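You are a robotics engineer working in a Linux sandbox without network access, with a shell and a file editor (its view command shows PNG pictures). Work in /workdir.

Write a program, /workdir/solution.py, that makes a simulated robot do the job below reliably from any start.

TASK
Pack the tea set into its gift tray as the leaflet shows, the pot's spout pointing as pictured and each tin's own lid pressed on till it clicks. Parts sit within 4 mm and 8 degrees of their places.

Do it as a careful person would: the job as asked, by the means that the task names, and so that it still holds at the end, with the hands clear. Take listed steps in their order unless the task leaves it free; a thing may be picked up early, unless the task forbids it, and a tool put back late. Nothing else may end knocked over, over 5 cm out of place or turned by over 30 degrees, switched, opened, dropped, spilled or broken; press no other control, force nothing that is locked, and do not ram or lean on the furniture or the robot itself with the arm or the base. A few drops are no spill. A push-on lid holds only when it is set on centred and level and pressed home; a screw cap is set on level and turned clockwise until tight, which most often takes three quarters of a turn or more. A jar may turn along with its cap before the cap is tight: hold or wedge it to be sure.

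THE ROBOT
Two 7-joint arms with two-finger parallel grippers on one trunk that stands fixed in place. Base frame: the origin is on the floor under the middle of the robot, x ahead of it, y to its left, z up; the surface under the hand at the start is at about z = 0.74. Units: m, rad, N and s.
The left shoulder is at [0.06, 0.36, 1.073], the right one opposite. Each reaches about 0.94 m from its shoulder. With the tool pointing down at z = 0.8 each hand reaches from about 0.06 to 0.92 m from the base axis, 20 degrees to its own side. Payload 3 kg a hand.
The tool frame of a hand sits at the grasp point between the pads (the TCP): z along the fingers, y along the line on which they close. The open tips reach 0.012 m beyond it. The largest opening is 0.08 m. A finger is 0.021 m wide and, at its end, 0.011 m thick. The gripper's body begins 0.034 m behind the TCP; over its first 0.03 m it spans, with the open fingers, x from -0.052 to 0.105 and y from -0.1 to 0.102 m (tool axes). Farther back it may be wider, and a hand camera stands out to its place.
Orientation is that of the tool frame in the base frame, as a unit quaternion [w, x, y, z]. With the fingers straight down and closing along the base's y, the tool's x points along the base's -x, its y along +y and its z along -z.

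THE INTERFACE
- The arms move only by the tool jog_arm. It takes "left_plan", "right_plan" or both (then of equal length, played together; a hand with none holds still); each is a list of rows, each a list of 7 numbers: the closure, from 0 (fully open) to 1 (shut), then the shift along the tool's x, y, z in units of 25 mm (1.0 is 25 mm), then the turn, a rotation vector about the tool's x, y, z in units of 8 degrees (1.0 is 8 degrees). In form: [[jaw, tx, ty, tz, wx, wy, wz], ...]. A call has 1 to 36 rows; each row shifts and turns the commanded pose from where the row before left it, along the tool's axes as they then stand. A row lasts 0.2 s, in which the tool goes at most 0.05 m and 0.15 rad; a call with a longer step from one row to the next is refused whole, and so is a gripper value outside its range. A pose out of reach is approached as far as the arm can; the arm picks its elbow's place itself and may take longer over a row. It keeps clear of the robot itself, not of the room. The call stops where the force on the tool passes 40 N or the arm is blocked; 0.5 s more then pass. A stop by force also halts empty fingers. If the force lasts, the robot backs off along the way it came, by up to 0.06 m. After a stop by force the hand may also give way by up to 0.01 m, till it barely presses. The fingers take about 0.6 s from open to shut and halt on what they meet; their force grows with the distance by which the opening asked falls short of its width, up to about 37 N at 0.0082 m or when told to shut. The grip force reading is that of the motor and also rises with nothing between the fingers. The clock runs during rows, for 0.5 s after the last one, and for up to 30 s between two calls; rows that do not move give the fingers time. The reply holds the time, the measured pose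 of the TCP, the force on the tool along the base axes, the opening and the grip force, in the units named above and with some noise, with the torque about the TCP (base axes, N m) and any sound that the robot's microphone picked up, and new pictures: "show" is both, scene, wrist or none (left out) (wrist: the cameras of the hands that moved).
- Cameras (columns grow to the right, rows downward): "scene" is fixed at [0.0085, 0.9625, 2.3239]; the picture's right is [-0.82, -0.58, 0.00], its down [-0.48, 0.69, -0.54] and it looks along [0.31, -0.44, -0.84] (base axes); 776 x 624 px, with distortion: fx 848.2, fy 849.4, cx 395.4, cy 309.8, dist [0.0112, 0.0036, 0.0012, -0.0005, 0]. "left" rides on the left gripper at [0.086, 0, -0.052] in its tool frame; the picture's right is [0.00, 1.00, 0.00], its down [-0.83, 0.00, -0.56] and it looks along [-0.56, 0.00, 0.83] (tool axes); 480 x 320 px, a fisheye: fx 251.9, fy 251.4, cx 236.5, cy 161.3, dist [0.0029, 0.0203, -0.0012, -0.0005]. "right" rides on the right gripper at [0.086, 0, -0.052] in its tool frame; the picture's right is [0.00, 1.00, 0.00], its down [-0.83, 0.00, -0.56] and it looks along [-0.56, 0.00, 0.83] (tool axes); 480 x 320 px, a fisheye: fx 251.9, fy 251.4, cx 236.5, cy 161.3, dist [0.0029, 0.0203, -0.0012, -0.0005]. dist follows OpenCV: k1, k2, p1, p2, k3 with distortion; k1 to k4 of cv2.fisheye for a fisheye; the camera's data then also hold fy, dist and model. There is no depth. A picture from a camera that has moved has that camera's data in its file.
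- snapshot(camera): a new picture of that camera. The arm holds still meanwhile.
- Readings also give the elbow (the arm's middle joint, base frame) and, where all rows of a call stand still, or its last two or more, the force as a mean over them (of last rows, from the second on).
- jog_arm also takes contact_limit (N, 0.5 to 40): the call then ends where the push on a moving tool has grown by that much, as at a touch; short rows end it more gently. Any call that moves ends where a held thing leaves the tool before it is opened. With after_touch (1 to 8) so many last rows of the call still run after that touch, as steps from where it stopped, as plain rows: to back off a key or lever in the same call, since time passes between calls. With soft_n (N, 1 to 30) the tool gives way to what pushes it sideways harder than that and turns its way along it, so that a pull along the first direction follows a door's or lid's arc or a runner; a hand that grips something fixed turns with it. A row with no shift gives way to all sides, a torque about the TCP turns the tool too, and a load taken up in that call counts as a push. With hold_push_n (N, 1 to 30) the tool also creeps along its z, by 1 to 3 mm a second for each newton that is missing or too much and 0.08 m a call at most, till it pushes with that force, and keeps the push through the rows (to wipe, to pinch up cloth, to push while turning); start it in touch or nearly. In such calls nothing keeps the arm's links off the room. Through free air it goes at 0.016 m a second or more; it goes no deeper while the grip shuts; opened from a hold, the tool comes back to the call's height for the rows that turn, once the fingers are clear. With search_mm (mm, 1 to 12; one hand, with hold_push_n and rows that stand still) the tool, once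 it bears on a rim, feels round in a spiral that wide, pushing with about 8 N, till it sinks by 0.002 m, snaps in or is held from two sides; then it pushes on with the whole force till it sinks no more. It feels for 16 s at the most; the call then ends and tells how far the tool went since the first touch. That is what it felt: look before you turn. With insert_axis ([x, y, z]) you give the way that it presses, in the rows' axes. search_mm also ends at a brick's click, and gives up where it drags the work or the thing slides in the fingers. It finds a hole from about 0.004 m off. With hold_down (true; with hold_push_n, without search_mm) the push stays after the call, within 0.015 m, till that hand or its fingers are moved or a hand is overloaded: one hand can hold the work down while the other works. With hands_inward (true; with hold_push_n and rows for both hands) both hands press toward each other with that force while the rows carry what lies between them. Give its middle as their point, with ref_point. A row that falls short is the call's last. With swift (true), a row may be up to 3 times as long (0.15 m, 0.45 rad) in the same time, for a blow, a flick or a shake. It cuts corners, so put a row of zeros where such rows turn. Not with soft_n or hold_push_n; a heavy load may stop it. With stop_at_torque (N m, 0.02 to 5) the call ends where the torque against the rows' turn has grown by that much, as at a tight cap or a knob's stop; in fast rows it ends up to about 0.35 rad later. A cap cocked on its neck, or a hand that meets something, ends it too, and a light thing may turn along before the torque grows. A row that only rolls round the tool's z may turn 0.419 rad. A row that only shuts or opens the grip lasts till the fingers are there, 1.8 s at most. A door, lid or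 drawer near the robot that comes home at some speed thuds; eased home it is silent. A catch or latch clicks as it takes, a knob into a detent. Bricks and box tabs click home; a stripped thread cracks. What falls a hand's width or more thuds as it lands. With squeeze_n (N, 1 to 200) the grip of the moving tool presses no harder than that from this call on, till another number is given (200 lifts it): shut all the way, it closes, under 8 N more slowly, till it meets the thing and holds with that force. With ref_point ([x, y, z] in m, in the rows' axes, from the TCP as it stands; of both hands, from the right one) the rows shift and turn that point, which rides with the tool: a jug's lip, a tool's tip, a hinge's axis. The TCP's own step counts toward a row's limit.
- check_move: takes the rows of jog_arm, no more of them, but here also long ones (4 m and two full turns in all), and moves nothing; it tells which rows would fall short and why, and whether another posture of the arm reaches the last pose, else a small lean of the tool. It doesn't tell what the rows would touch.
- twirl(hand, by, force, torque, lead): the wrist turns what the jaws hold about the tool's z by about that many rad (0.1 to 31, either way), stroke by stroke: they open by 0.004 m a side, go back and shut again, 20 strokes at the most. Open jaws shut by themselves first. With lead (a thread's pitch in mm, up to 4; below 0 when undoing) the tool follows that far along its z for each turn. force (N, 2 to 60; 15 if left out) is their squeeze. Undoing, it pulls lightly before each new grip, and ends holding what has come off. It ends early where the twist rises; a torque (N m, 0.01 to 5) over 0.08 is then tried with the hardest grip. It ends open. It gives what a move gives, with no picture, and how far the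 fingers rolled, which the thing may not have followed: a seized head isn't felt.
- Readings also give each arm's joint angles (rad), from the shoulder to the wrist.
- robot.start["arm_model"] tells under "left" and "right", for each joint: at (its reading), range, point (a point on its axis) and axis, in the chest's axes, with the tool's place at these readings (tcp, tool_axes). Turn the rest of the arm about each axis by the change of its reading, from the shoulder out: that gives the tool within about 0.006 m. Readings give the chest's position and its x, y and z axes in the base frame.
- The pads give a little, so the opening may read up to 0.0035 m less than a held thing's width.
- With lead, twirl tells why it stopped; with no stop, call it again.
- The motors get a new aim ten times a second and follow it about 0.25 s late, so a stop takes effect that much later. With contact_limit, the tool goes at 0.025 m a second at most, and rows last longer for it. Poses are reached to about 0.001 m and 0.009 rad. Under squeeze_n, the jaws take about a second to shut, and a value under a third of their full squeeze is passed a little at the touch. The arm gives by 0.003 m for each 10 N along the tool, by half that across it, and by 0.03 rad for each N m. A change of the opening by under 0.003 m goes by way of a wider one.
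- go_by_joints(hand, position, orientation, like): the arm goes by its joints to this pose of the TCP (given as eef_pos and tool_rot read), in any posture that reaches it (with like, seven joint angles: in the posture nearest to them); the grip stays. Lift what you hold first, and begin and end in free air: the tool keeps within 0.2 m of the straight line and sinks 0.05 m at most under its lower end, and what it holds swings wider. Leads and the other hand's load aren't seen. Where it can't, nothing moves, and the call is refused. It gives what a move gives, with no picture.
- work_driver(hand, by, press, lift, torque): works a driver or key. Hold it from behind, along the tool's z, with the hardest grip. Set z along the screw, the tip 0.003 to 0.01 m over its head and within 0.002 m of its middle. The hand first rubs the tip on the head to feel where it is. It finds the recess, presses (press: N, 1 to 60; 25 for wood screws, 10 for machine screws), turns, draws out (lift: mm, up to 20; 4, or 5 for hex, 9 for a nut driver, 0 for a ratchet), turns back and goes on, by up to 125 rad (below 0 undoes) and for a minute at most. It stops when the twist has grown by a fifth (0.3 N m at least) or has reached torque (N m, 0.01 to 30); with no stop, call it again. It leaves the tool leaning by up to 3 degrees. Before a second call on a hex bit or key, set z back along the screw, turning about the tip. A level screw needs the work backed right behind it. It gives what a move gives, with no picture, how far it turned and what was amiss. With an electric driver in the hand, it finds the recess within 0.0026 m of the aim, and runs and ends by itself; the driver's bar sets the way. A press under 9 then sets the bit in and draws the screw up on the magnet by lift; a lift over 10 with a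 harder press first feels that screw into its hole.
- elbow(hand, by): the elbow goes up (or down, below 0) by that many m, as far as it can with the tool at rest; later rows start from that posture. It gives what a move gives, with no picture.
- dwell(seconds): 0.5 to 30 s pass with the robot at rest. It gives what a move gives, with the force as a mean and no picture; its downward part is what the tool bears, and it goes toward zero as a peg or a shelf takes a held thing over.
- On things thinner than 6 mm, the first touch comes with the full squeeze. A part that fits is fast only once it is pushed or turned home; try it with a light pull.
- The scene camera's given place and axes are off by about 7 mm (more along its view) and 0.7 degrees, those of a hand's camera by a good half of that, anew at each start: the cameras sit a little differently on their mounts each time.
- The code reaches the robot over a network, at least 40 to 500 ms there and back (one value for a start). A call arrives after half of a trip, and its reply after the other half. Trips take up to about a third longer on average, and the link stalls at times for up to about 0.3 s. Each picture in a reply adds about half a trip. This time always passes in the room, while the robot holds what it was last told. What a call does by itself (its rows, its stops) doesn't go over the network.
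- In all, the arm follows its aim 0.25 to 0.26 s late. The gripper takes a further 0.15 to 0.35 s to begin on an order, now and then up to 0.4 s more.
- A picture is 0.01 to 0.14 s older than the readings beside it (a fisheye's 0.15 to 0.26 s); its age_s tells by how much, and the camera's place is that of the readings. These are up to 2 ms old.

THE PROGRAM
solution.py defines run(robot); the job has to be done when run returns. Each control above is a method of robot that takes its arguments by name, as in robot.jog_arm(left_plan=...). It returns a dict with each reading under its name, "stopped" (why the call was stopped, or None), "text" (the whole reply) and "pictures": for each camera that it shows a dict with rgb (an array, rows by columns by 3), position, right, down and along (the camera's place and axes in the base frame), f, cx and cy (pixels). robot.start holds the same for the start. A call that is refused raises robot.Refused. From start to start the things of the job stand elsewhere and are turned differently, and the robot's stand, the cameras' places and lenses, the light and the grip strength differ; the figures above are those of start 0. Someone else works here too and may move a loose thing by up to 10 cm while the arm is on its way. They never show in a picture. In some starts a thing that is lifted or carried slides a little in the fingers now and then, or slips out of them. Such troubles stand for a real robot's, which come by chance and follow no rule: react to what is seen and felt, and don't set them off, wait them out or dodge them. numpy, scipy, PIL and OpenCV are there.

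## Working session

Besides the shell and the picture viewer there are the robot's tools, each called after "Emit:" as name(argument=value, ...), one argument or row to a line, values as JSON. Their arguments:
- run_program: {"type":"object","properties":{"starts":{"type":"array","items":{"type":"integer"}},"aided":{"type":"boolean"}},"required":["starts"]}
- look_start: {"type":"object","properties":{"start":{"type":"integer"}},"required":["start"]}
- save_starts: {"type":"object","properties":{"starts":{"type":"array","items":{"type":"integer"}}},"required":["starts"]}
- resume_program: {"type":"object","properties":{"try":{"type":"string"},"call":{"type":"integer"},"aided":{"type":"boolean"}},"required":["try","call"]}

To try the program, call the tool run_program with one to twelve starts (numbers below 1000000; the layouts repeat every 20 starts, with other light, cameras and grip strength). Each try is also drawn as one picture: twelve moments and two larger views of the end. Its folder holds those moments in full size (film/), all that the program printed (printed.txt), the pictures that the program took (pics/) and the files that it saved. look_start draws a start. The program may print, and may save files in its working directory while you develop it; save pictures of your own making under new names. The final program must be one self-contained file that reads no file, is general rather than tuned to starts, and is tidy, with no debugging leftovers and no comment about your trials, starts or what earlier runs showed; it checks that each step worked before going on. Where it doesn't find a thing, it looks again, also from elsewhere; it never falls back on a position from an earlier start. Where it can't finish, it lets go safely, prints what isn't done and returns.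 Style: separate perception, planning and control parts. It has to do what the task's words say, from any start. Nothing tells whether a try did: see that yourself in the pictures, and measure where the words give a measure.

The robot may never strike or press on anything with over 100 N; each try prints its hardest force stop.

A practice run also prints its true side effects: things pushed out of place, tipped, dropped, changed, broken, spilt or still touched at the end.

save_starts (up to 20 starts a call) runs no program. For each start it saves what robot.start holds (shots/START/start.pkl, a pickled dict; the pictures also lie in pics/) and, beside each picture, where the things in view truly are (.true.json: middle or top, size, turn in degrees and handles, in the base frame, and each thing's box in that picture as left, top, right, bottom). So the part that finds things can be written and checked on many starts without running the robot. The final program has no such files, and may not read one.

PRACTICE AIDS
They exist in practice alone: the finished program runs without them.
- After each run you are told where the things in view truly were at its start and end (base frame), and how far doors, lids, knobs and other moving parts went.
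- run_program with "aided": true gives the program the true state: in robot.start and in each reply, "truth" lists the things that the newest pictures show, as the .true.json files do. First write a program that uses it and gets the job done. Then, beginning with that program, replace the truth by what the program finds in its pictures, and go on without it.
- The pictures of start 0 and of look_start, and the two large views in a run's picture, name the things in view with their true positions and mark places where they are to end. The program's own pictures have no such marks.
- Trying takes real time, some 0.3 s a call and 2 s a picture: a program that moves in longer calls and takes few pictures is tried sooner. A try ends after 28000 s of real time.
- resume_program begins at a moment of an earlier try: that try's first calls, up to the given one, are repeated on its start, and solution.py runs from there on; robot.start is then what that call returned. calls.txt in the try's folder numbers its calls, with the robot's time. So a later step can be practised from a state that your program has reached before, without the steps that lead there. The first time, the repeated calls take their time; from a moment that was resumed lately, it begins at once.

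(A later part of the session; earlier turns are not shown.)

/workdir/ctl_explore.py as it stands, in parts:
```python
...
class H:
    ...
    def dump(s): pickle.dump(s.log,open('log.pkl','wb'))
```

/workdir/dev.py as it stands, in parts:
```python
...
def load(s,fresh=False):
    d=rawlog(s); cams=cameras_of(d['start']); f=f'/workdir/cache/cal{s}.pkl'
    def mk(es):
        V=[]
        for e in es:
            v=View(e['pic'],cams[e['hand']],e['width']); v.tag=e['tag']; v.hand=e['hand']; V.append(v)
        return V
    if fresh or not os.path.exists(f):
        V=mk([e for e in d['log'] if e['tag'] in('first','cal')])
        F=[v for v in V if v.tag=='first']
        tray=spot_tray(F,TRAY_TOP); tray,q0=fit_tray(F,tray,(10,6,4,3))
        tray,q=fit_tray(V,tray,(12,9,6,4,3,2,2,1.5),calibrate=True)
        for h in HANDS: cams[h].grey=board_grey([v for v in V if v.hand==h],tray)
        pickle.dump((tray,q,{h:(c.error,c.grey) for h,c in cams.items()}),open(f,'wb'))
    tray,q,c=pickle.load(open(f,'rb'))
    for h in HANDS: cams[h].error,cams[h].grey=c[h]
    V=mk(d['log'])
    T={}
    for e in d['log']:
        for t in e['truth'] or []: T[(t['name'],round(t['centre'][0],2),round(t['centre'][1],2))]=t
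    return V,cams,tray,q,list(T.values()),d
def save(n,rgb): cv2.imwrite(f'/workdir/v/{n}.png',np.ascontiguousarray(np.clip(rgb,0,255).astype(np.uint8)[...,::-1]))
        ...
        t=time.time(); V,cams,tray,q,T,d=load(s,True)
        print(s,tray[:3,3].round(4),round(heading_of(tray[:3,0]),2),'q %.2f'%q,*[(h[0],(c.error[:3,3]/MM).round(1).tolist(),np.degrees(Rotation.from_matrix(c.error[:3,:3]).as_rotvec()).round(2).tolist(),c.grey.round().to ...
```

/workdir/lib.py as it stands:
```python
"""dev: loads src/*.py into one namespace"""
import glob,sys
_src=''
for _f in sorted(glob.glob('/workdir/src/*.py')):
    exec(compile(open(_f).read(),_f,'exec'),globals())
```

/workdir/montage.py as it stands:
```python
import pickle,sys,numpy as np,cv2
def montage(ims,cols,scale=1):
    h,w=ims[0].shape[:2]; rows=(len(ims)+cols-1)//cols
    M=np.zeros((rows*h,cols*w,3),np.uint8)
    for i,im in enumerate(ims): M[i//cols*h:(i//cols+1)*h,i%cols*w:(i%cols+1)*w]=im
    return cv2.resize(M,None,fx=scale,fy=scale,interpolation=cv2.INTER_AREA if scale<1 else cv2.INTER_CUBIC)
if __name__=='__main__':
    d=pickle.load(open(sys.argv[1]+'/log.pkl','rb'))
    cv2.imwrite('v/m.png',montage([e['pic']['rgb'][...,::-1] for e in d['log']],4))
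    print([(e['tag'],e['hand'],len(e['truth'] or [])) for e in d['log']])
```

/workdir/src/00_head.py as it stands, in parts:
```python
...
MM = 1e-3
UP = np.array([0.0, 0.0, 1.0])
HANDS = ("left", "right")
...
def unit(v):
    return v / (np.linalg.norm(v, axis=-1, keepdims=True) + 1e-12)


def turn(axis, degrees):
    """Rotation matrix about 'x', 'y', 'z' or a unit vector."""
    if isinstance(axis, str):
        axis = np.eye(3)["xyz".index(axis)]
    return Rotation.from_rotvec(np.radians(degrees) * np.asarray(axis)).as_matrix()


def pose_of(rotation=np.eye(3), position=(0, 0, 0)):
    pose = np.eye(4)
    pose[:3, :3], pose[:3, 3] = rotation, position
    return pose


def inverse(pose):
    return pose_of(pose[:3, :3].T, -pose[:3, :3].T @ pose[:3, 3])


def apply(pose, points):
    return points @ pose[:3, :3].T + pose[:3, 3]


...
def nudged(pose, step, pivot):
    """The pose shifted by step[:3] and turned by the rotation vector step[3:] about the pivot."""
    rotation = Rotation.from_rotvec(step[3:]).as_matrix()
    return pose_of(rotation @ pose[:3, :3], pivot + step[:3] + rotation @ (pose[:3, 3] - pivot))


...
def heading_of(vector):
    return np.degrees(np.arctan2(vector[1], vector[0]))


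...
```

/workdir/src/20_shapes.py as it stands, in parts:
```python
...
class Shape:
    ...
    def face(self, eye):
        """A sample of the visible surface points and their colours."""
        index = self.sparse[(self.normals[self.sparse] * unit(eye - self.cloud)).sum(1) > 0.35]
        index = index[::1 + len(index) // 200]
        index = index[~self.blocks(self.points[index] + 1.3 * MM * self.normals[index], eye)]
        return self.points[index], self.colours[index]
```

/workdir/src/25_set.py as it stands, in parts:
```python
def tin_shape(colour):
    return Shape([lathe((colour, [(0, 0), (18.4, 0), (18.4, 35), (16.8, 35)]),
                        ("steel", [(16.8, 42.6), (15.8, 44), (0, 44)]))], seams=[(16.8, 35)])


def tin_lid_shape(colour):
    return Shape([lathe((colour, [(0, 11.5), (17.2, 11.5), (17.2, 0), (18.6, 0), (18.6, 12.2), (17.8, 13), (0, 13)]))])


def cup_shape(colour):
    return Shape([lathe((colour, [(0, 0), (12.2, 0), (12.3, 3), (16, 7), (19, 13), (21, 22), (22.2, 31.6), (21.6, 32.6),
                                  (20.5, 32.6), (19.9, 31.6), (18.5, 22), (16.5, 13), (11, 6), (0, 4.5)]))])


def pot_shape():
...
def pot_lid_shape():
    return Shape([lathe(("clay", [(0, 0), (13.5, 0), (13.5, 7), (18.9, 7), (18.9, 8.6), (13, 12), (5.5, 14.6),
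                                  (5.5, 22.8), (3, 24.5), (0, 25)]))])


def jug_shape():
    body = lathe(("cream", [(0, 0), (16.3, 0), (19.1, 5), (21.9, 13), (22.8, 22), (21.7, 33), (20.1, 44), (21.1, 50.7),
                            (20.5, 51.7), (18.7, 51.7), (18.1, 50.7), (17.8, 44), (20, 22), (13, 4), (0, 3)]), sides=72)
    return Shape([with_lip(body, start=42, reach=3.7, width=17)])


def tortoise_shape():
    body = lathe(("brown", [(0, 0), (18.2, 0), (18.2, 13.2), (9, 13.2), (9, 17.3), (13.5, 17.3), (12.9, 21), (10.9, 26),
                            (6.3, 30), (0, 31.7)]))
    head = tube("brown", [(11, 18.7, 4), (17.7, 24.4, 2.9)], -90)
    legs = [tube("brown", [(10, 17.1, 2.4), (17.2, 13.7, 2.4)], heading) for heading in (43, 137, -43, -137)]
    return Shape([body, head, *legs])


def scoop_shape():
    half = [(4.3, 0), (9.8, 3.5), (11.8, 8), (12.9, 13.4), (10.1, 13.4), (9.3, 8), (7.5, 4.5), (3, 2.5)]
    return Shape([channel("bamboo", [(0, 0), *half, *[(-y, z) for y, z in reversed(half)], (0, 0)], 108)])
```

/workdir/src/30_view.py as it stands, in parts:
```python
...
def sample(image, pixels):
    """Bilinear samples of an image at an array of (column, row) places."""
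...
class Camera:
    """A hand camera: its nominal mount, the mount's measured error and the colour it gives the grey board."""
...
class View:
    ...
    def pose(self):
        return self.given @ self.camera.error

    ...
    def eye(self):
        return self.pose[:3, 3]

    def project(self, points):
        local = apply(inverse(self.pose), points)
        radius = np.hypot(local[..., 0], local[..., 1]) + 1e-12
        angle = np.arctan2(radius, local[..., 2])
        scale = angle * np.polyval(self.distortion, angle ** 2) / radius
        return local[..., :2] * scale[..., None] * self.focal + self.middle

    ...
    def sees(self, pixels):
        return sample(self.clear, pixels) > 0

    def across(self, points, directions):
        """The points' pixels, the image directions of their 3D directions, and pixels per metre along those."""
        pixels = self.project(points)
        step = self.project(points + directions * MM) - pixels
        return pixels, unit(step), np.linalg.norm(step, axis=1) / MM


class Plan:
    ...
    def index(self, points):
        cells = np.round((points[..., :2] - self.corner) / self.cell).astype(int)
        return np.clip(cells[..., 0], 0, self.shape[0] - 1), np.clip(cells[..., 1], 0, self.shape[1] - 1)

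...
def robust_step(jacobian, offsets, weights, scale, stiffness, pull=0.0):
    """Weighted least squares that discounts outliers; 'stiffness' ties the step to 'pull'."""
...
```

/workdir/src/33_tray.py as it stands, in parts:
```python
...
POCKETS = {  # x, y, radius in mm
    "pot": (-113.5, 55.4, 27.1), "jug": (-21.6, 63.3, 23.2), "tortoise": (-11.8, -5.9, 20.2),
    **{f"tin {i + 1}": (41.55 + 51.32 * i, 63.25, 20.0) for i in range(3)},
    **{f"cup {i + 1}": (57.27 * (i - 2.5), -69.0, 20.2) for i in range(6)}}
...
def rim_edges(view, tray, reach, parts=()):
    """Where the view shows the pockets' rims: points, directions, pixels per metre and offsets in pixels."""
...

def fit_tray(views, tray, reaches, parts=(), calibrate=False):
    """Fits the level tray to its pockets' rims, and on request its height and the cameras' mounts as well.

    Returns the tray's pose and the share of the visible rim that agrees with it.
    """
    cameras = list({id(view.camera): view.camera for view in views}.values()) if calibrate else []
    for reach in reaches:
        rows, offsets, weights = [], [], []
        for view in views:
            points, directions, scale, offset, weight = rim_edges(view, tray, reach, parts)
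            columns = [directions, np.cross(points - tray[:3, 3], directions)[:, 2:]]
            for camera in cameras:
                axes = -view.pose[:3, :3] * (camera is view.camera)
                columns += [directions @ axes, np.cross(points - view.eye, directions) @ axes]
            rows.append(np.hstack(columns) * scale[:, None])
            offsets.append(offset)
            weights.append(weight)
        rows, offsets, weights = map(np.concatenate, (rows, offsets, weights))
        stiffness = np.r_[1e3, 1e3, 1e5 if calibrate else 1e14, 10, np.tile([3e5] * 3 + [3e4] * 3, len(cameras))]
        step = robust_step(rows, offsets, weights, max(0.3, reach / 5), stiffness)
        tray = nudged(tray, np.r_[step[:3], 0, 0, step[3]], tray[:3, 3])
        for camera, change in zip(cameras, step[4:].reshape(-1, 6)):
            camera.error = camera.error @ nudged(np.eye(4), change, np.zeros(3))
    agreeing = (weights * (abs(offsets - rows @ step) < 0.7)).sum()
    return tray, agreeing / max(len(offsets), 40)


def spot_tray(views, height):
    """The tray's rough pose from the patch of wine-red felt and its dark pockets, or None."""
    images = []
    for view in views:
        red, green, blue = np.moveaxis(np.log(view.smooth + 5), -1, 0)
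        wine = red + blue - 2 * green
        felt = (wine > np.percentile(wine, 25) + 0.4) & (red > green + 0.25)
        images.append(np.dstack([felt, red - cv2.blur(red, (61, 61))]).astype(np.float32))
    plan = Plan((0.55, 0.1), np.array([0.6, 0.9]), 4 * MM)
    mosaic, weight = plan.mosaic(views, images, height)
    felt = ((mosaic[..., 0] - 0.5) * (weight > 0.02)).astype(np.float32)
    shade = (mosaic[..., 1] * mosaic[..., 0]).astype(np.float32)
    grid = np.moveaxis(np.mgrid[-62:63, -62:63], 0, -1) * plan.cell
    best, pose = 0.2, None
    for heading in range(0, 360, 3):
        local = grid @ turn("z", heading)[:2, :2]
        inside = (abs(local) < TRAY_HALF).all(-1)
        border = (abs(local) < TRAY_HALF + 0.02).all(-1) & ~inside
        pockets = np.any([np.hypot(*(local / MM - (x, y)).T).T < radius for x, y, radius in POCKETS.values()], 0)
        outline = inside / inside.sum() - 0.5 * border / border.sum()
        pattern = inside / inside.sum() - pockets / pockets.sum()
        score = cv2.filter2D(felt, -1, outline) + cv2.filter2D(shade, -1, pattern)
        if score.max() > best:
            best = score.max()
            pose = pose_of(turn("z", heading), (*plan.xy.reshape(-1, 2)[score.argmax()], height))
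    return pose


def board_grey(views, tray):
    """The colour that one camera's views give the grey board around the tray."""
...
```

```bash
cd /workdir; cat > t1.py <<'E'
from dev import *
ims=[]
for s,k in ((19,2),(19,3),(17,13),(9,2)):
    V,cams,tray,q,T,d=load(s)
    v=V[k]; pts,dirs,scale,off,w=rim_edges(v,tray,2)
    px,n,sc=v.across(pts,dirs)
    im=np.clip(cv2.resize(v.rgb,None,fx=4,fy=4,interpolation=cv2.INTER_CUBIC)*2.5,0,255).astype(np.uint8)
    for p,nn,o,ww in zip(px,n,off,w):
        a=(p+.5)*4-.5; b=(p+nn*o+.5)*4-.5
        cv2.circle(im,tuple(a.round().astype(int).tolist()),1,(0,255,0),-1)
        if ww: cv2.circle(im,tuple(b.round().astype(int).tolist()),1,(255,255,0),-1)
    ims.append(im[100:800,450:1400])
save('m',montage(ims,2))
E
python t1.py
```

```text
(no output)
```

View /workdir/v/m.png

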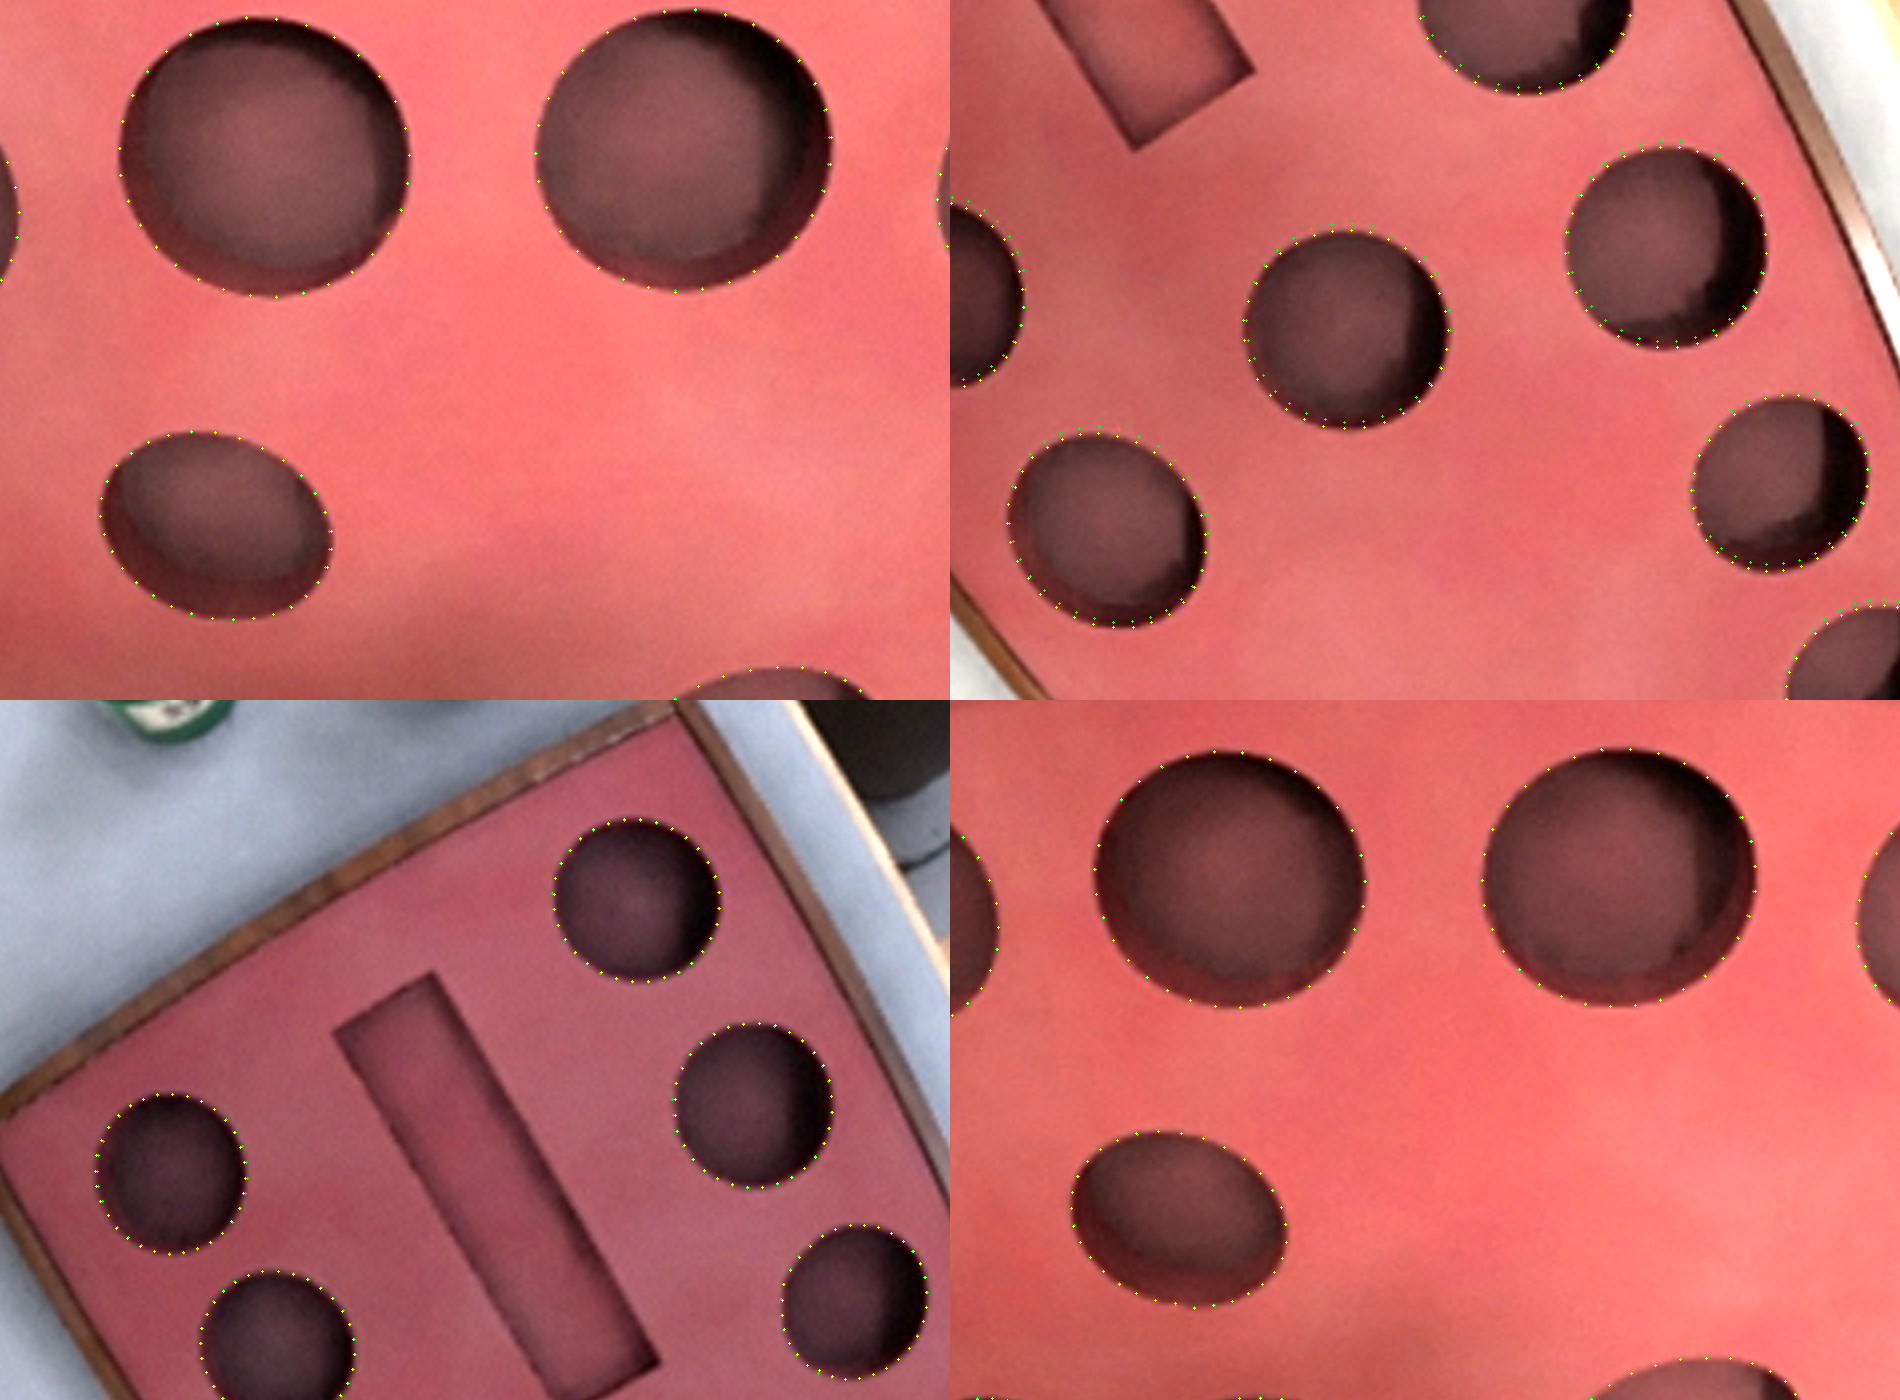

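```bash
cd /workdir; cat > t2.py <<'E'
from dev import *
from scipy.optimize import least_squares
for s in map(int,sys.argv[1:]):
    V,cams,tray,q,T,d=load(s)
    for hand in HANDS:
        W=[v for v in V if v.hand==hand and v.tag in('first','cal','survey')]
        obs=[]
        for v in W:
            pts,dirs,scale,off,w=rim_edges(v,tray,3)
            px,n,sc=v.across(pts,dirs); k=w>0
            obs.append((apply(inverse(tray),pts[k]),(px+n*off[:,None])[k],n[k]))
        e0=cams[hand].error.copy(); f0=W[0].focal.copy(); m0=W[0].middle.copy(); d0=W[0].distortion.copy()
        def res(x,split=False):
            cams[hand].error=e0@nudged(np.eye(4),x[:6]*1e-3,np.zeros(3))
            t=nudged(tray,np.r_[x[6:9],0,0,x[9]]*1e-3,tray[:3,3]); R=[]
            if len(x)>14: t=nudged(t,np.r_[0,0,0,x[15:17],0]*1e-3,tray[:3,3])
            for v,(p,u,n) in zip(W,obs):
                if len(x)>10: v.focal=f0+x[10:12]; v.middle=m0+x[12:14]; v.distortion=d0+np.r_[0,0,0,x[14]*.01,0]
                R.append(((v.project(apply(t,p))-u)*n).sum(1))
            return R if split else np.concatenate(R)
        for n in (10,17):
            r=least_squares(res,np.zeros(n),loss='cauchy',f_scale=.5)
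            print(s,hand[0],n,'med',[round(float(np.median(abs(a))),2) for a in res(r.x,True) if len(a)>20],'z %.4f'%(tray[2,3]+r.x[8]*1e-3),r.x[:3].round(1),r.x[10:].round(2))
E
python t2.py 19 17 9 3
```

```text
19 l 10 med [0.38, 0.54, 0.11, 0.17, 0.23, 0.21, 1.1, 0.95, 1.53, 1.2, 0.43] z 0.7708 [ 1.4 -1.4  1.9] []
19 l 17 med [0.36, 0.46, 0.15, 0.16, 0.17, 0.16, 1.1, 0.55, 0.65, 0.57, 0.39] z 0.7709 [ 1.2 -1.6  3.1] [-0.83 -0.61 -2.06 -1.01 -0.44 -2.39  1.18]
19 r 10 med [0.16, 0.19, 0.17, 0.19, 0.81, 0.45, 0.84, 0.51, 0.33] z 0.7708 [-3.2 -1.6  2.3] []
19 r 17 med [0.13, 0.23, 0.27, 0.13, 0.44, 0.32, 0.55, 0.45, 0.33] z 0.7715 [-2.7 -0.7  3.5] [-1.8  -2.67 -1.85 -0.39  0.08  1.72  1.83]
17 l 10 med [0.41, 0.51, 0.15, 0.21, 0.33, 0.18, 0.94, 1.07, 1.45, 1.21, 0.49] z 0.7709 [ 2.  -1.8  2.3] []
17 l 17 med [0.32, 0.48, 0.18, 0.15, 0.22, 0.2, 1.02, 0.71, 0.54, 0.63, 0.46] z 0.7707 [ 1.5 -2.3  3.6] [-0.31  0.12 -2.92 -1.17 -0.69 -1.65 -0.11]
17 r 10 med [0.22, 0.17, 0.25, 0.17, 0.6, 0.37, 0.71, 0.51, 0.32] z 0.7719 [-2.6 -1.2  1.9] []
17 r 17 med [0.16, 0.17, 0.26, 0.14, 0.4, 0.3, 0.28, 0.33, 0.31] z 0.7724 [-1.9 -0.7  3.6] [-2.06 -2.45 -1.59 -0.3   0.08  3.7   2.18]
9 l 10 med [0.21, 0.49, 0.17, 0.19, 0.14, 0.18, 1.06, 0.66, 1.17, 1.03, 0.28] z 0.7707 [ 0.7 -0.  -0.2] []
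9 l 17 med [0.3, 0.44, 0.15, 0.14, 0.13, 0.18, 0.96, 0.46, 0.76, 0.67, 0.3] z 0.7707 [ 0.2 -0.3  1.2] [-1.11 -1.3  -0.36 -0.48 -0.28 -2.17 -1.65]
9 r 10 med [0.15, 0.14, 0.19, 0.14, 0.87, 0.44, 0.68, 0.27, 0.39] z 0.7710 [-0.8  0.5 -0.3] []
9 r 17 med [0.14, 0.15, 0.31, 0.12, 0.34, 0.23, 0.46, 0.32, 0.32] z 0.7719 [-0.8  1.7  0.7] [-1.8  -2.99 -1.68  0.56  0.44  3.34 -1.5 ]
3 l 10 med [0.27, 0.54, 0.19, 0.15, 0.19, 0.14, 1.05, 0.65, 1.01, 0.95, 0.4] z 0.7712 [ 0.7 -0.3  0.2] []
3 l 17 med [0.29, 0.44, 0.21, 0.14, 0.15, 0.14, 1.07, 0.48, 0.36, 0.57, 0.39] z 0.7710 [ 0.2 -0.5  1. ] [-0.21 -0.07 -1.16 -0.37 -0.48 -2.71  2.71]
3 r 10 med [0.21, 0.23, 0.23, 0.27, 0.73, 0.4, 0.58, 0.49, 0.37] z 0.7713 [-3.9  0.2  1.5] []
3 r 17 med [0.16, 0.26, 0.24, 0.25, 0.43, 0.36, 0.28, 0.31, 0.36] z 0.7718 [-3.1  0.9  3.2] [-2.3  -2.79  0.3  -0.34  0.27  2.8   2.57]
```

```bash
cd /workdir; cat > t3.py <<'E'
from dev import *
ims=[]
for s,hand in ((19,'left'),(9,'left'),(19,'right'),(9,'right')):
    V,cams,tray,q,T,d=load(s)
    W=[v for v in V if v.tag in('first','cal','survey')]
    tray,q=fit_tray(W,tray,(3,3,2,2,2,2,2,2),calibrate=True)
    im=np.full((640,960,3),255,np.uint8)
    for i,v in enumerate([v for v in W if v.hand==hand]):
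        pts,dirs,scale,off,w=rim_edges(v,tray,3)
        px,n,sc=v.across(pts,dirs)
        loc=apply(inverse(tray),pts)
        for name,(x,y,r) in POCKETS.items():
            k=(np.hypot(loc[:,0]/MM-x,loc[:,1]/MM-y)<r+1)&(w>0)
            if k.sum()<26: continue
            a=np.linalg.lstsq(np.c_[n[k],np.ones(k.sum())],off[k],rcond=None)[0]; c=px[k].mean(0)*2
            col=[(255,0,0),(0,160,0),(0,0,255),(200,200,0),(0,200,200),(200,0,200),(0,0,0),(120,120,120),(255,128,0),(128,64,0),(0,64,128)][i]
            cv2.arrowedLine(im,tuple(c.astype(int).tolist()),tuple((c+a[:2]*30).astype(int).tolist()),col,2); cv2.putText(im,'%d:%.1f'%(i,a[2]),tuple(c.astype(int).tolist()),0,.4,col)
    cv2.rectangle(im,(0,0),(959,639),(0,0,0)); ims.append(im)
save('m',montage(ims,2))
E
python t3.py
```

```text
(no output)
```

View /workdir/v/m.png

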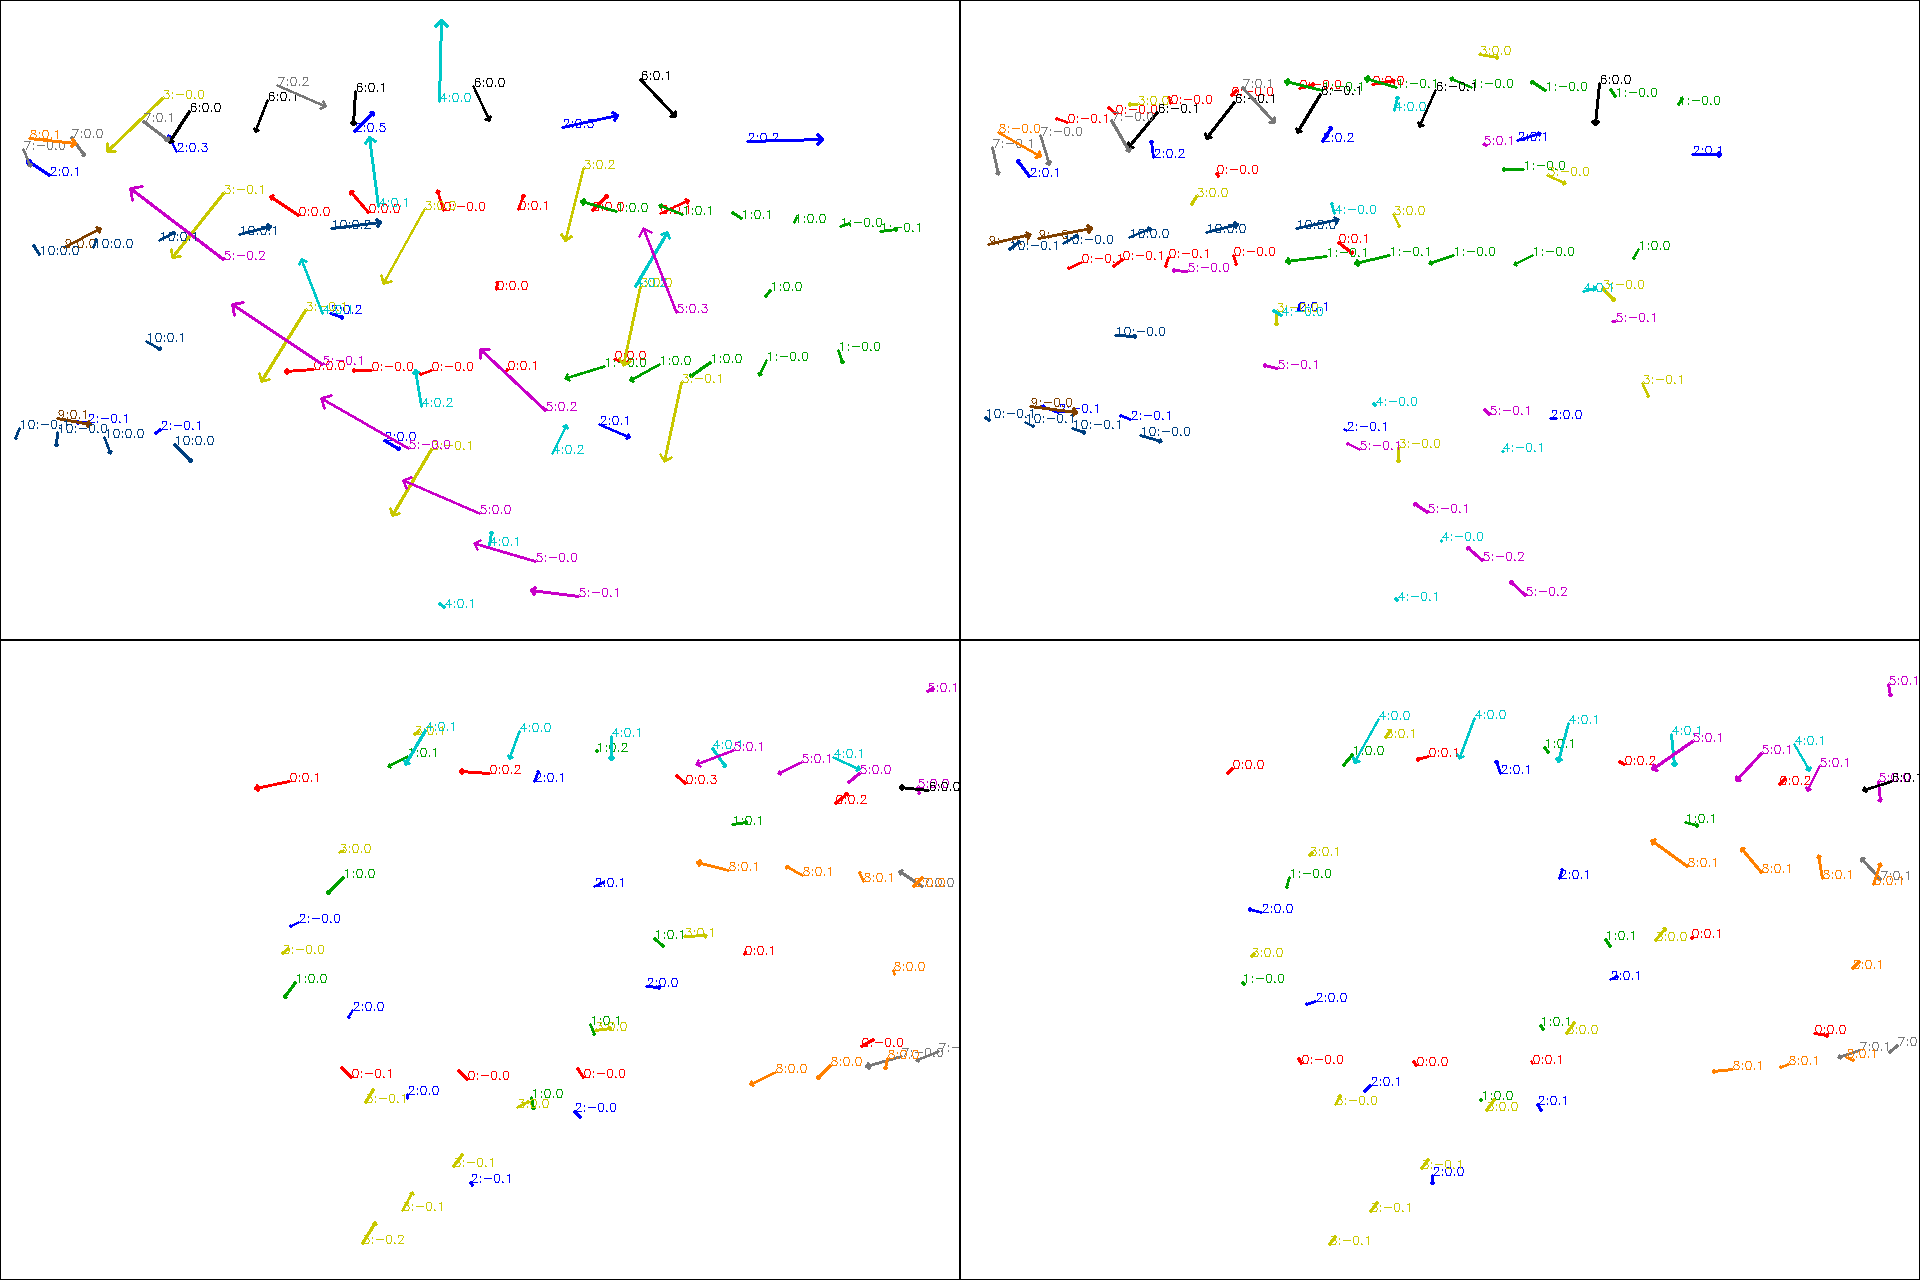

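```bash
cd /workdir; python - <<'E'
s=open('src/33_tray.py').read()
a=s.index('def fit_tray'); b=s.index('def spot_tray')
s=s[:a]+'''def fit_tray(views, tray, reaches, parts=(), calibrate=False):
    """Fits the level tray to its pockets' rims, and on request its height and the camera's mount as well.

    Returns the tray's pose and the share of the visible rim that agrees with it.
    """
    stiffness = np.r_[1e3, 1e3, 1e5, 10, [1e5] * 3, [1e4] * 3] if calibrate else np.r_[1e3, 1e3, 1e14, 10, [1e14] * 6]
    for reach in reaches:
        rows, offsets, weights = [], [], []
        for view in views:
            points, directions, scale, offset, weight = rim_edges(view, tray, reach, parts)
            axes = -view.pose[:3, :3]
            rows.append(scale[:, None] * np.c_[directions, np.cross(points - tray[:3, 3], directions)[:, 2],
                                               directions @ axes, np.cross(points - view.eye, directions) @ axes])
            offsets.append(offset)
            weights.append(weight)
        rows, offsets, weights = map(np.concatenate, (rows, offsets, weights))
        step = robust_step(rows, offsets, weights, max(0.3, reach / 5), stiffness)
        tray = nudged(tray, np.r_[step[:3], 0, 0, step[3]], tray[:3, 3])
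        if calibrate:
            views[0].camera.error = views[0].camera.error @ nudged(np.eye(4), step[4:], np.zeros(3))
    agreeing = (weights * (abs(offsets - rows @ step) < 1.0)).sum()
    return tray, agreeing / max(len(offsets), 40)


'''+s[b:]
open('src/33_tray.py','w').write(s)
s=open('dev.py').read()
s=s.replace("""        tray,q=fit_tray(V,tray,(12,9,6,4,3,2,2,1.5),calibrate=True)
        for h in HANDS: cams[h].grey=board_grey([v for v in V if v.hand==h],tray)
""","""        q=[]; t0=tray
        for h in HANDS[::-1]:
            tray,qq=fit_tray([v for v in V if v.hand==h and v.tag=='cal'],t0,(14,10,7,5,3,2,2,1.5),calibrate=True); q.append((round(qq,2),((tray[:3,3]-[.395,.005,.77]+.025)%.05/MM-25).round(1).tolist(),round(heading_of(tray[:3,0])+90,2)))
            cams[h].grey=board_grey([v for v in V if v.hand==h],tray)
""")
s=s[:s.index("        print(s,tray")]+"        print(s,q)\n"
open('dev.py','w').write(s)
E
export OMP_NUM_THREADS=1 OPENBLAS_NUM_THREADS=1; (python dev.py $(seq 0 10) > /tmp/a.txt &  python dev.py $(seq 11 21) > /tmp/b.txt; wait); cat /tmp/a.txt /tmp/b.txt | sed 's/np.float64//g'
```

```text
0 [((1.0), [-0.1, -0.1, 1.0], (0.21)), ((1.0), [-0.1, 0.8, 0.2], (0.4))]
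1 [((1.0), [0.1, -0.1, -0.4], (-0.21)), ((1.0), [-0.5, 0.3, 1.0], (0.3))]
2 [((1.0), [0.1, -0.8, 0.3], (0.05)), ((0.99), [0.1, 0.1, 1.1], (0.13))]
3 [((1.0), [0.1, -1.5, 0.7], (-0.31)), ((1.0), [-0.4, 1.2, 1.1], (0.52))]
4 [((0.99), [0.9, -0.3, 1.3], (-0.55)), ((1.0), [0.0, -0.0, 1.3], (0.78))]
5 [((1.0), [-0.4, -1.6, -0.3], (0.01)), ((1.0), [0.7, 1.0, 0.8], (-0.3))]
6 [((1.0), [1.1, -0.7, 1.3], (-0.62)), ((1.0), [-0.3, 0.7, 1.2], (0.42))]
7 [((0.99), [-0.0, -1.8, 0.3], (-0.14)), ((1.0), [0.3, 1.3, 1.1], (0.29))]
8 [((1.0), [1.2, -0.6, 0.0], (-0.21)), ((1.0), [-0.2, 0.8, 0.5], (0.04))]
9 [((0.99), [0.2, 0.3, 0.4], (0.23)), ((1.0), [0.1, 0.8, -0.0], (0.01))]
10 [((1.0), [-0.6, -1.8, 0.5], (0.26)), ((1.0), [0.2, 1.1, 0.4], (-0.1))]
11 [((1.0), [1.5, -0.9, 0.1], (-0.48)), ((1.0), [-0.5, 0.7, 1.1], (-0.06))]
12 [((1.0), [0.7, -1.1, 1.4], (0.08)), ((1.0), [-0.0, 0.3, 0.8], (0.13))]
13 [((1.0), [-0.5, -0.4, 1.2], (-0.21)), ((1.0), [0.2, 0.6, 1.1], (0.21))]
14 [((0.99), [-0.6, -1.0, 0.5], (-0.16)), ((1.0), [0.6, 0.5, 2.0], (0.25))]
15 [((1.0), [0.8, -1.4, 1.1], (-0.34)), ((1.0), [0.0, 1.5, 0.8], (0.5))]
16 [((1.0), [0.2, -2.0, -0.3], (0.11)), ((1.0), [0.2, 0.4, 1.6], (0.89))]
17 [((0.99), [-0.2, -1.6, 1.5], (-0.32)), ((1.0), [0.9, 1.3, 0.6], (0.69))]
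18 [((1.0), [-0.7, -0.7, 1.3], (0.01)), ((1.0), [0.4, 0.3, 1.5], (0.46))]
19 [((0.99), [-0.7, -1.7, 0.4], (-0.17)), ((0.99), [0.0, 1.2, 0.5], (0.07))]
20 [((1.0), [-0.0, -0.5, 0.6], (-0.25)), ((1.0), [0.3, 0.7, -0.4], (0.26))]
21 [((1.0), [0.6, -0.9, -0.8], (-0.18)), ((1.0), [-0.3, 0.4, 1.6], (0.6))]
```

```bash
cd /workdir; cat > col1.py <<'E'
from dev import *
SH={'green tasting cup':cup_shape('celadon'),'white tasting cup':cup_shape('white'),'blue tasting cup':cup_shape('blue'),'small clay pot':pot_shape(),'small clay pot lid':pot_lid_shape(),
'cream sharing jug':jug_shape(),'bamboo leaf scoop':scoop_shape(),'clay tortoise':tortoise_shape(),**{f'small {c} tin':tin_shape(c) for c in('red','green','black')},**{f'{c} tin lid':tin_lid_shape(c) for c in('red','green','black')}}
def feats(v,rgb):
    l=np.log(rgb/v.camera.grey*100+6); return np.stack([l[...,0]-l[...,1],l[...,2]-l[...,1],np.log((rgb/v.camera.grey).mean(-1)+.06)],-1)
if __name__=='__main__':
  C={}
  for s in range(22):
    V,cams,tray,q,T,d=load(s)
    for t in T:
        if t['name'] not in SH or t.get('tilt',0)>3: continue
        sh=SH[t['name']]; P=pose_of(turn('z',t['yaw']),(*t['centre'][:2],0.752 if t['foot_top_z'][0]>.746 else .74))
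        for v in V:
            if v.tag=='leaflet' or np.linalg.norm(v.eye-P[:3,3])>.4 or unit(v.eye-P[:3,3])[2]<.6: continue
            if not v.sees(v.project(apply(P,sh.centre[None])))[0]: continue
            p,c=sh.face(apply(inverse(P),v.eye)); px=v.project(apply(P,p))
            hull=cv2.convexHull(px.astype(np.float32))
            k=v.sees(px)&np.array([cv2.pointPolygonTest(hull,(float(a),float(b)),True)>1.5 for a,b in px])
            if 'tin' in t['name'] and 'lid' not in t['name']:
                lab=(p[:,2]>.009)&(p[:,2]<.035)&(abs(p[:,1])>.008)&(c!='steel'); c=np.where(lab,'label',c)
            f=feats(v,sample(v.smooth,px))
            for cc in set(c): C.setdefault(cc,[]).append(np.c_[f[k&(c==cc)],np.full((k&(c==cc)).sum(),s)])
    rng=np.random.default_rng(0)
    for v in V:
        if v.tag!='survey': continue
        for name,lo,hi,z in (('felt',(-.18,-.1),(.18,.1),0),('board',(-.42,-.15),(.42,.19),-.018),('wood',(-.42,.26),(.47,.33),-.03),('wood',(.44,-.15),(.52,.3),-.03)):
            p=np.c_[rng.uniform(lo,hi,(150,2)),np.full(150,z)]
            if name=='board': p=p[(abs(p[:,0])>.2)|(abs(p[:,1])>.12)]
            px=v.project(apply(tray,p)); k=v.sees(px)
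            C.setdefault(name,[]).append(np.c_[feats(v,sample(v.smooth,px[k])),np.full(k.sum(),s)])
  C={k:np.concatenate(v) for k,v in C.items()}; pickle.dump(C,open('cache/col.pkl','wb'))
  for k,v in C.items(): print(k,len(v),np.median(v[:,:3],0).round(2),((np.percentile(v[:,:3],84,axis=0)-np.percentile(v[:,:3],16,axis=0))/2).round(3),'between starts',np.std([np.median(v[v[:,3]==s,:3],0) for s in set(v[:,3])],0).round(3))
E
time python col1.py
```

```text
label 30231 [-0.26 -0.1  -0.34] [0.238 0.374 0.464] between starts [0.037 0.03  0.079]
celadon 8418 [-0.28 -0.21 -0.38] [0.059 0.055 0.36 ] between starts [0.008 0.01  0.095]
white 5592 [ 0.03 -0.05  0.01] [0.013 0.025 0.334] between starts [0.007 0.01  0.097]
blue 6517 [-0.38  0.52 -0.81] [0.159 0.129 0.415] between starts [0.032 0.018 0.087]
hollow 1832 [ 0.82 -0.24 -1.76] [0.213 0.096 0.461] between starts [0.074 0.046 0.137]
clay 11345 [ 0.46 -0.2  -0.25] [0.049 0.039 0.227] between starts [0.016 0.01  0.06 ]
cream 6852 [ 0.12 -0.27 -0.04] [0.028 0.067 0.404] between starts [0.006 0.017 0.087]
steel 14712 [ 0.09 -0.13  0.02] [0.035 0.037 0.214] between starts [0.012 0.014 0.095]
green 7053 [-0.59 -0.34 -0.4 ] [0.135 0.049 0.207] between starts [0.059 0.029 0.147]
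black 1592 [ 0.03 -0.   -0.93] [0.05  0.062 0.374] between starts [0.053 0.068 0.183]
bamboo 20094 [ 0.27 -0.56 -0.08] [0.027 0.077 0.158] between starts [0.007 0.013 0.051]
brown 4925 [ 0.18 -0.06 -0.47] [0.031 0.025 0.247] between starts [0.008 0.008 0.093]
red 7149 [ 1.07 -0.13 -0.27] [0.17  0.048 0.245] between starts [0.079 0.026 0.185]
felt 14437 [ 0.62  0.01 -0.38] [0.058 0.02  0.262] between starts [0.011 0.007 0.038]
board 8994 [-0.01  0.    0.09] [0.03  0.042 0.213] between starts [0.006 0.003 0.043]
wood 28891 [ 0.23 -0.33  0.13] [0.042 0.041 0.246] between starts [0.009 0.006 0.055]
real	0m7.043s
user	0m6.804s
sys	0m0.412s
```

```bash
cd /workdir; cat > col2.py <<'E'
from dev import *
C=pickle.load(open('cache/col.pkl','rb'))
import colorsys
names=[k for k in C if k not in('label',)]
im=np.full((900,1800,3),255,np.uint8)
for i,k in enumerate(names):
    f=C[k][::max(1,len(C[k])//2500)]; col=[int(220*c) for c in colorsys.hsv_to_rgb((i*7%len(names))/len(names),1,1)]
    for X,Y,x0 in ((300+f[:,0]*380,450-f[:,1]*520,0),(1200+f[:,1]*380,250-f[:,2]*260,0)):
        for a,b in zip(X,Y): cv2.circle(im,(int(a),int(b)),0,col,-1)
for i,k in enumerate(names):
    m=np.median(C[k],0); cv2.putText(im,k,(int(300+m[0]*380),int(450-m[1]*520)),0,.6,(0,0,0),2); cv2.putText(im,k,(int(1200+m[1]*380),int(250-m[2]*260)),0,.6,(0,0,0),2)
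save('m',im)
E
python col2.py
```

```text
(no output)
```

View /workdir/v/m.png

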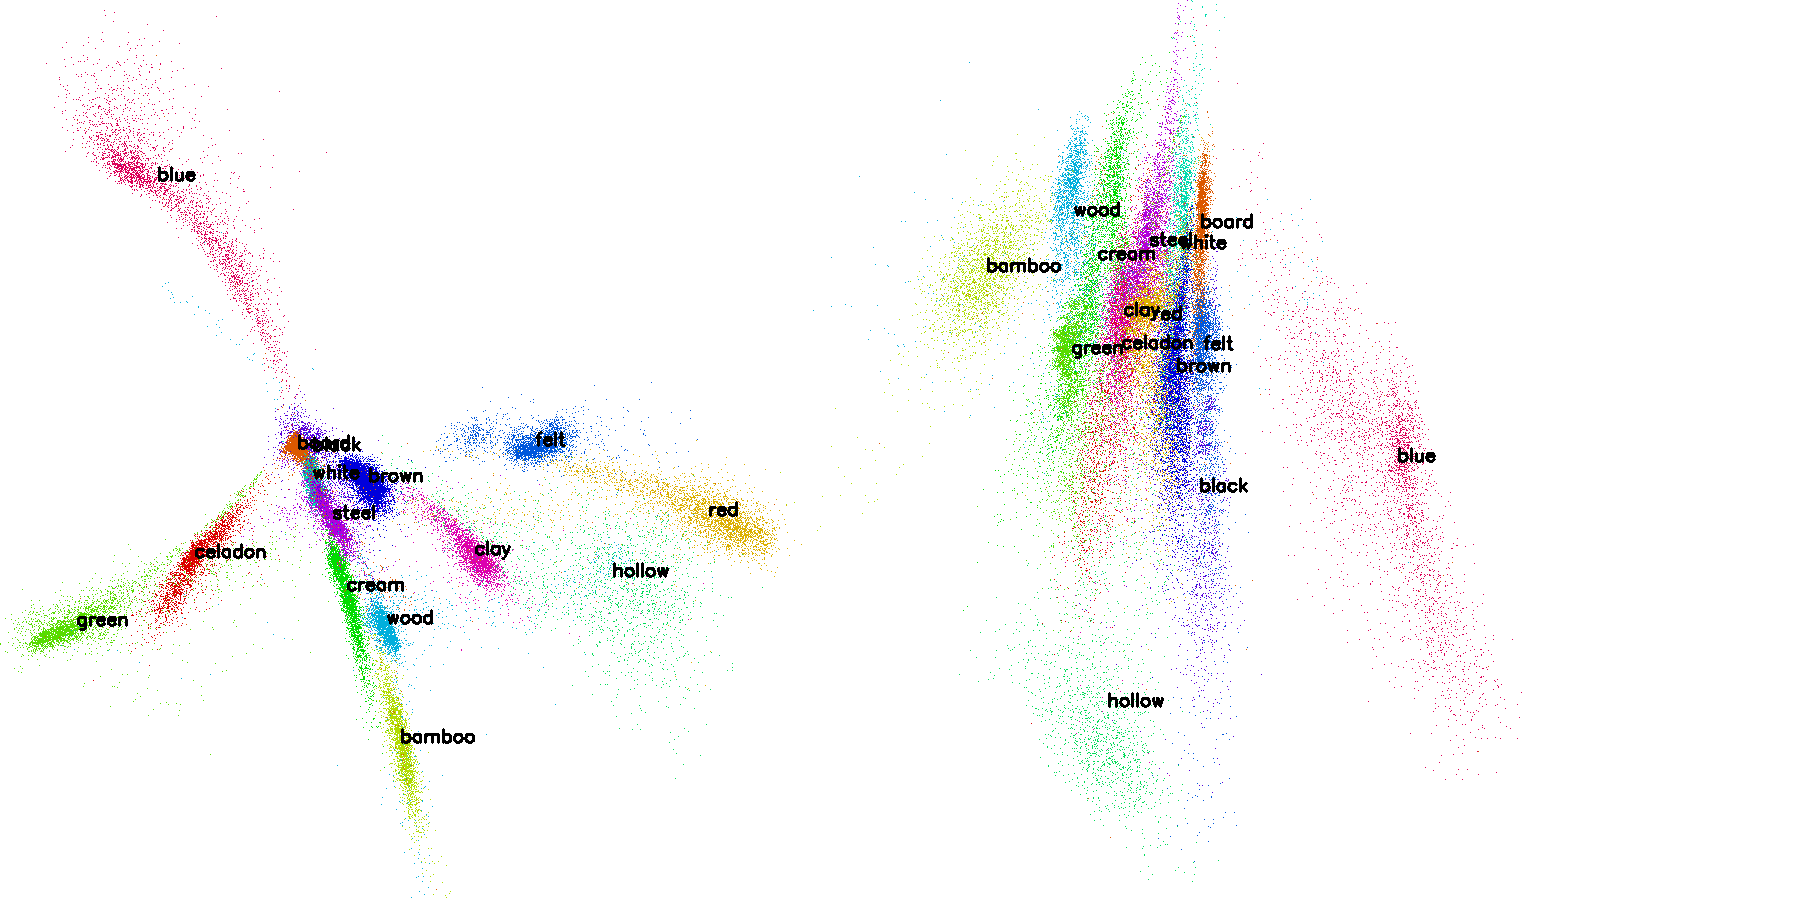

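```bash
cd /workdir; cat > t4.py <<'E'
from col1 import *
acc={}
for s in range(22):
    V,cams,tray,q,T,d=load(s)
    for t in T:
        if not t['name'].endswith(' tin') or t.get('tilt',0)>3: continue
        P=pose_of(turn('z',t['yaw']),(*t['centre'][:2],0.752 if t['foot_top_z'][0]>.746 else .74))
        A,Z=np.meshgrid(np.radians(np.arange(0,360,.5)),np.arange(46,-2,-.2)*MM)
        N=np.stack([np.cos(A),np.sin(A),0*A],-1); p=apply(P,N*.0184+Z[...,None]*UP); N=N@P[:3,:3].T
        for v in V:
            if np.linalg.norm(v.eye-P[:3,3])>.33: continue
            px=v.project(p); w=np.clip((N*unit(v.eye-p)).sum(-1)-.45,0,1)**2*v.sees(px)
            a=acc.setdefault(t['name'],[0,0]); a[0]=a[0]+sample(v.smooth,px)/v.camera.grey*w[...,None]; a[1]=a[1]+w
ims=[a[0]/(a[1][...,None]+1e-9)*150 for a in acc.values()]
for im in ims:
    for x in range(0,720,30): im[-6:,x]=255
    for z in range(0,46,5): im[int((46-z)*5)-1,:8]=255
    print(np.round(feats(type('v',(),{'camera':Camera(0,grey=np.full(3,150.))}),im[100:150,150:210].mean((0,1))),2))
save('m',montage([np.clip(i,0,255).astype(np.uint8) for i in ims],1,1.5))
E
python t4.py
```

```text
[ 0.09 -0.13 -0.32]
[ 0.08 -0.14 -0.3 ]
[ 0.11 -0.13 -0.06]
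```

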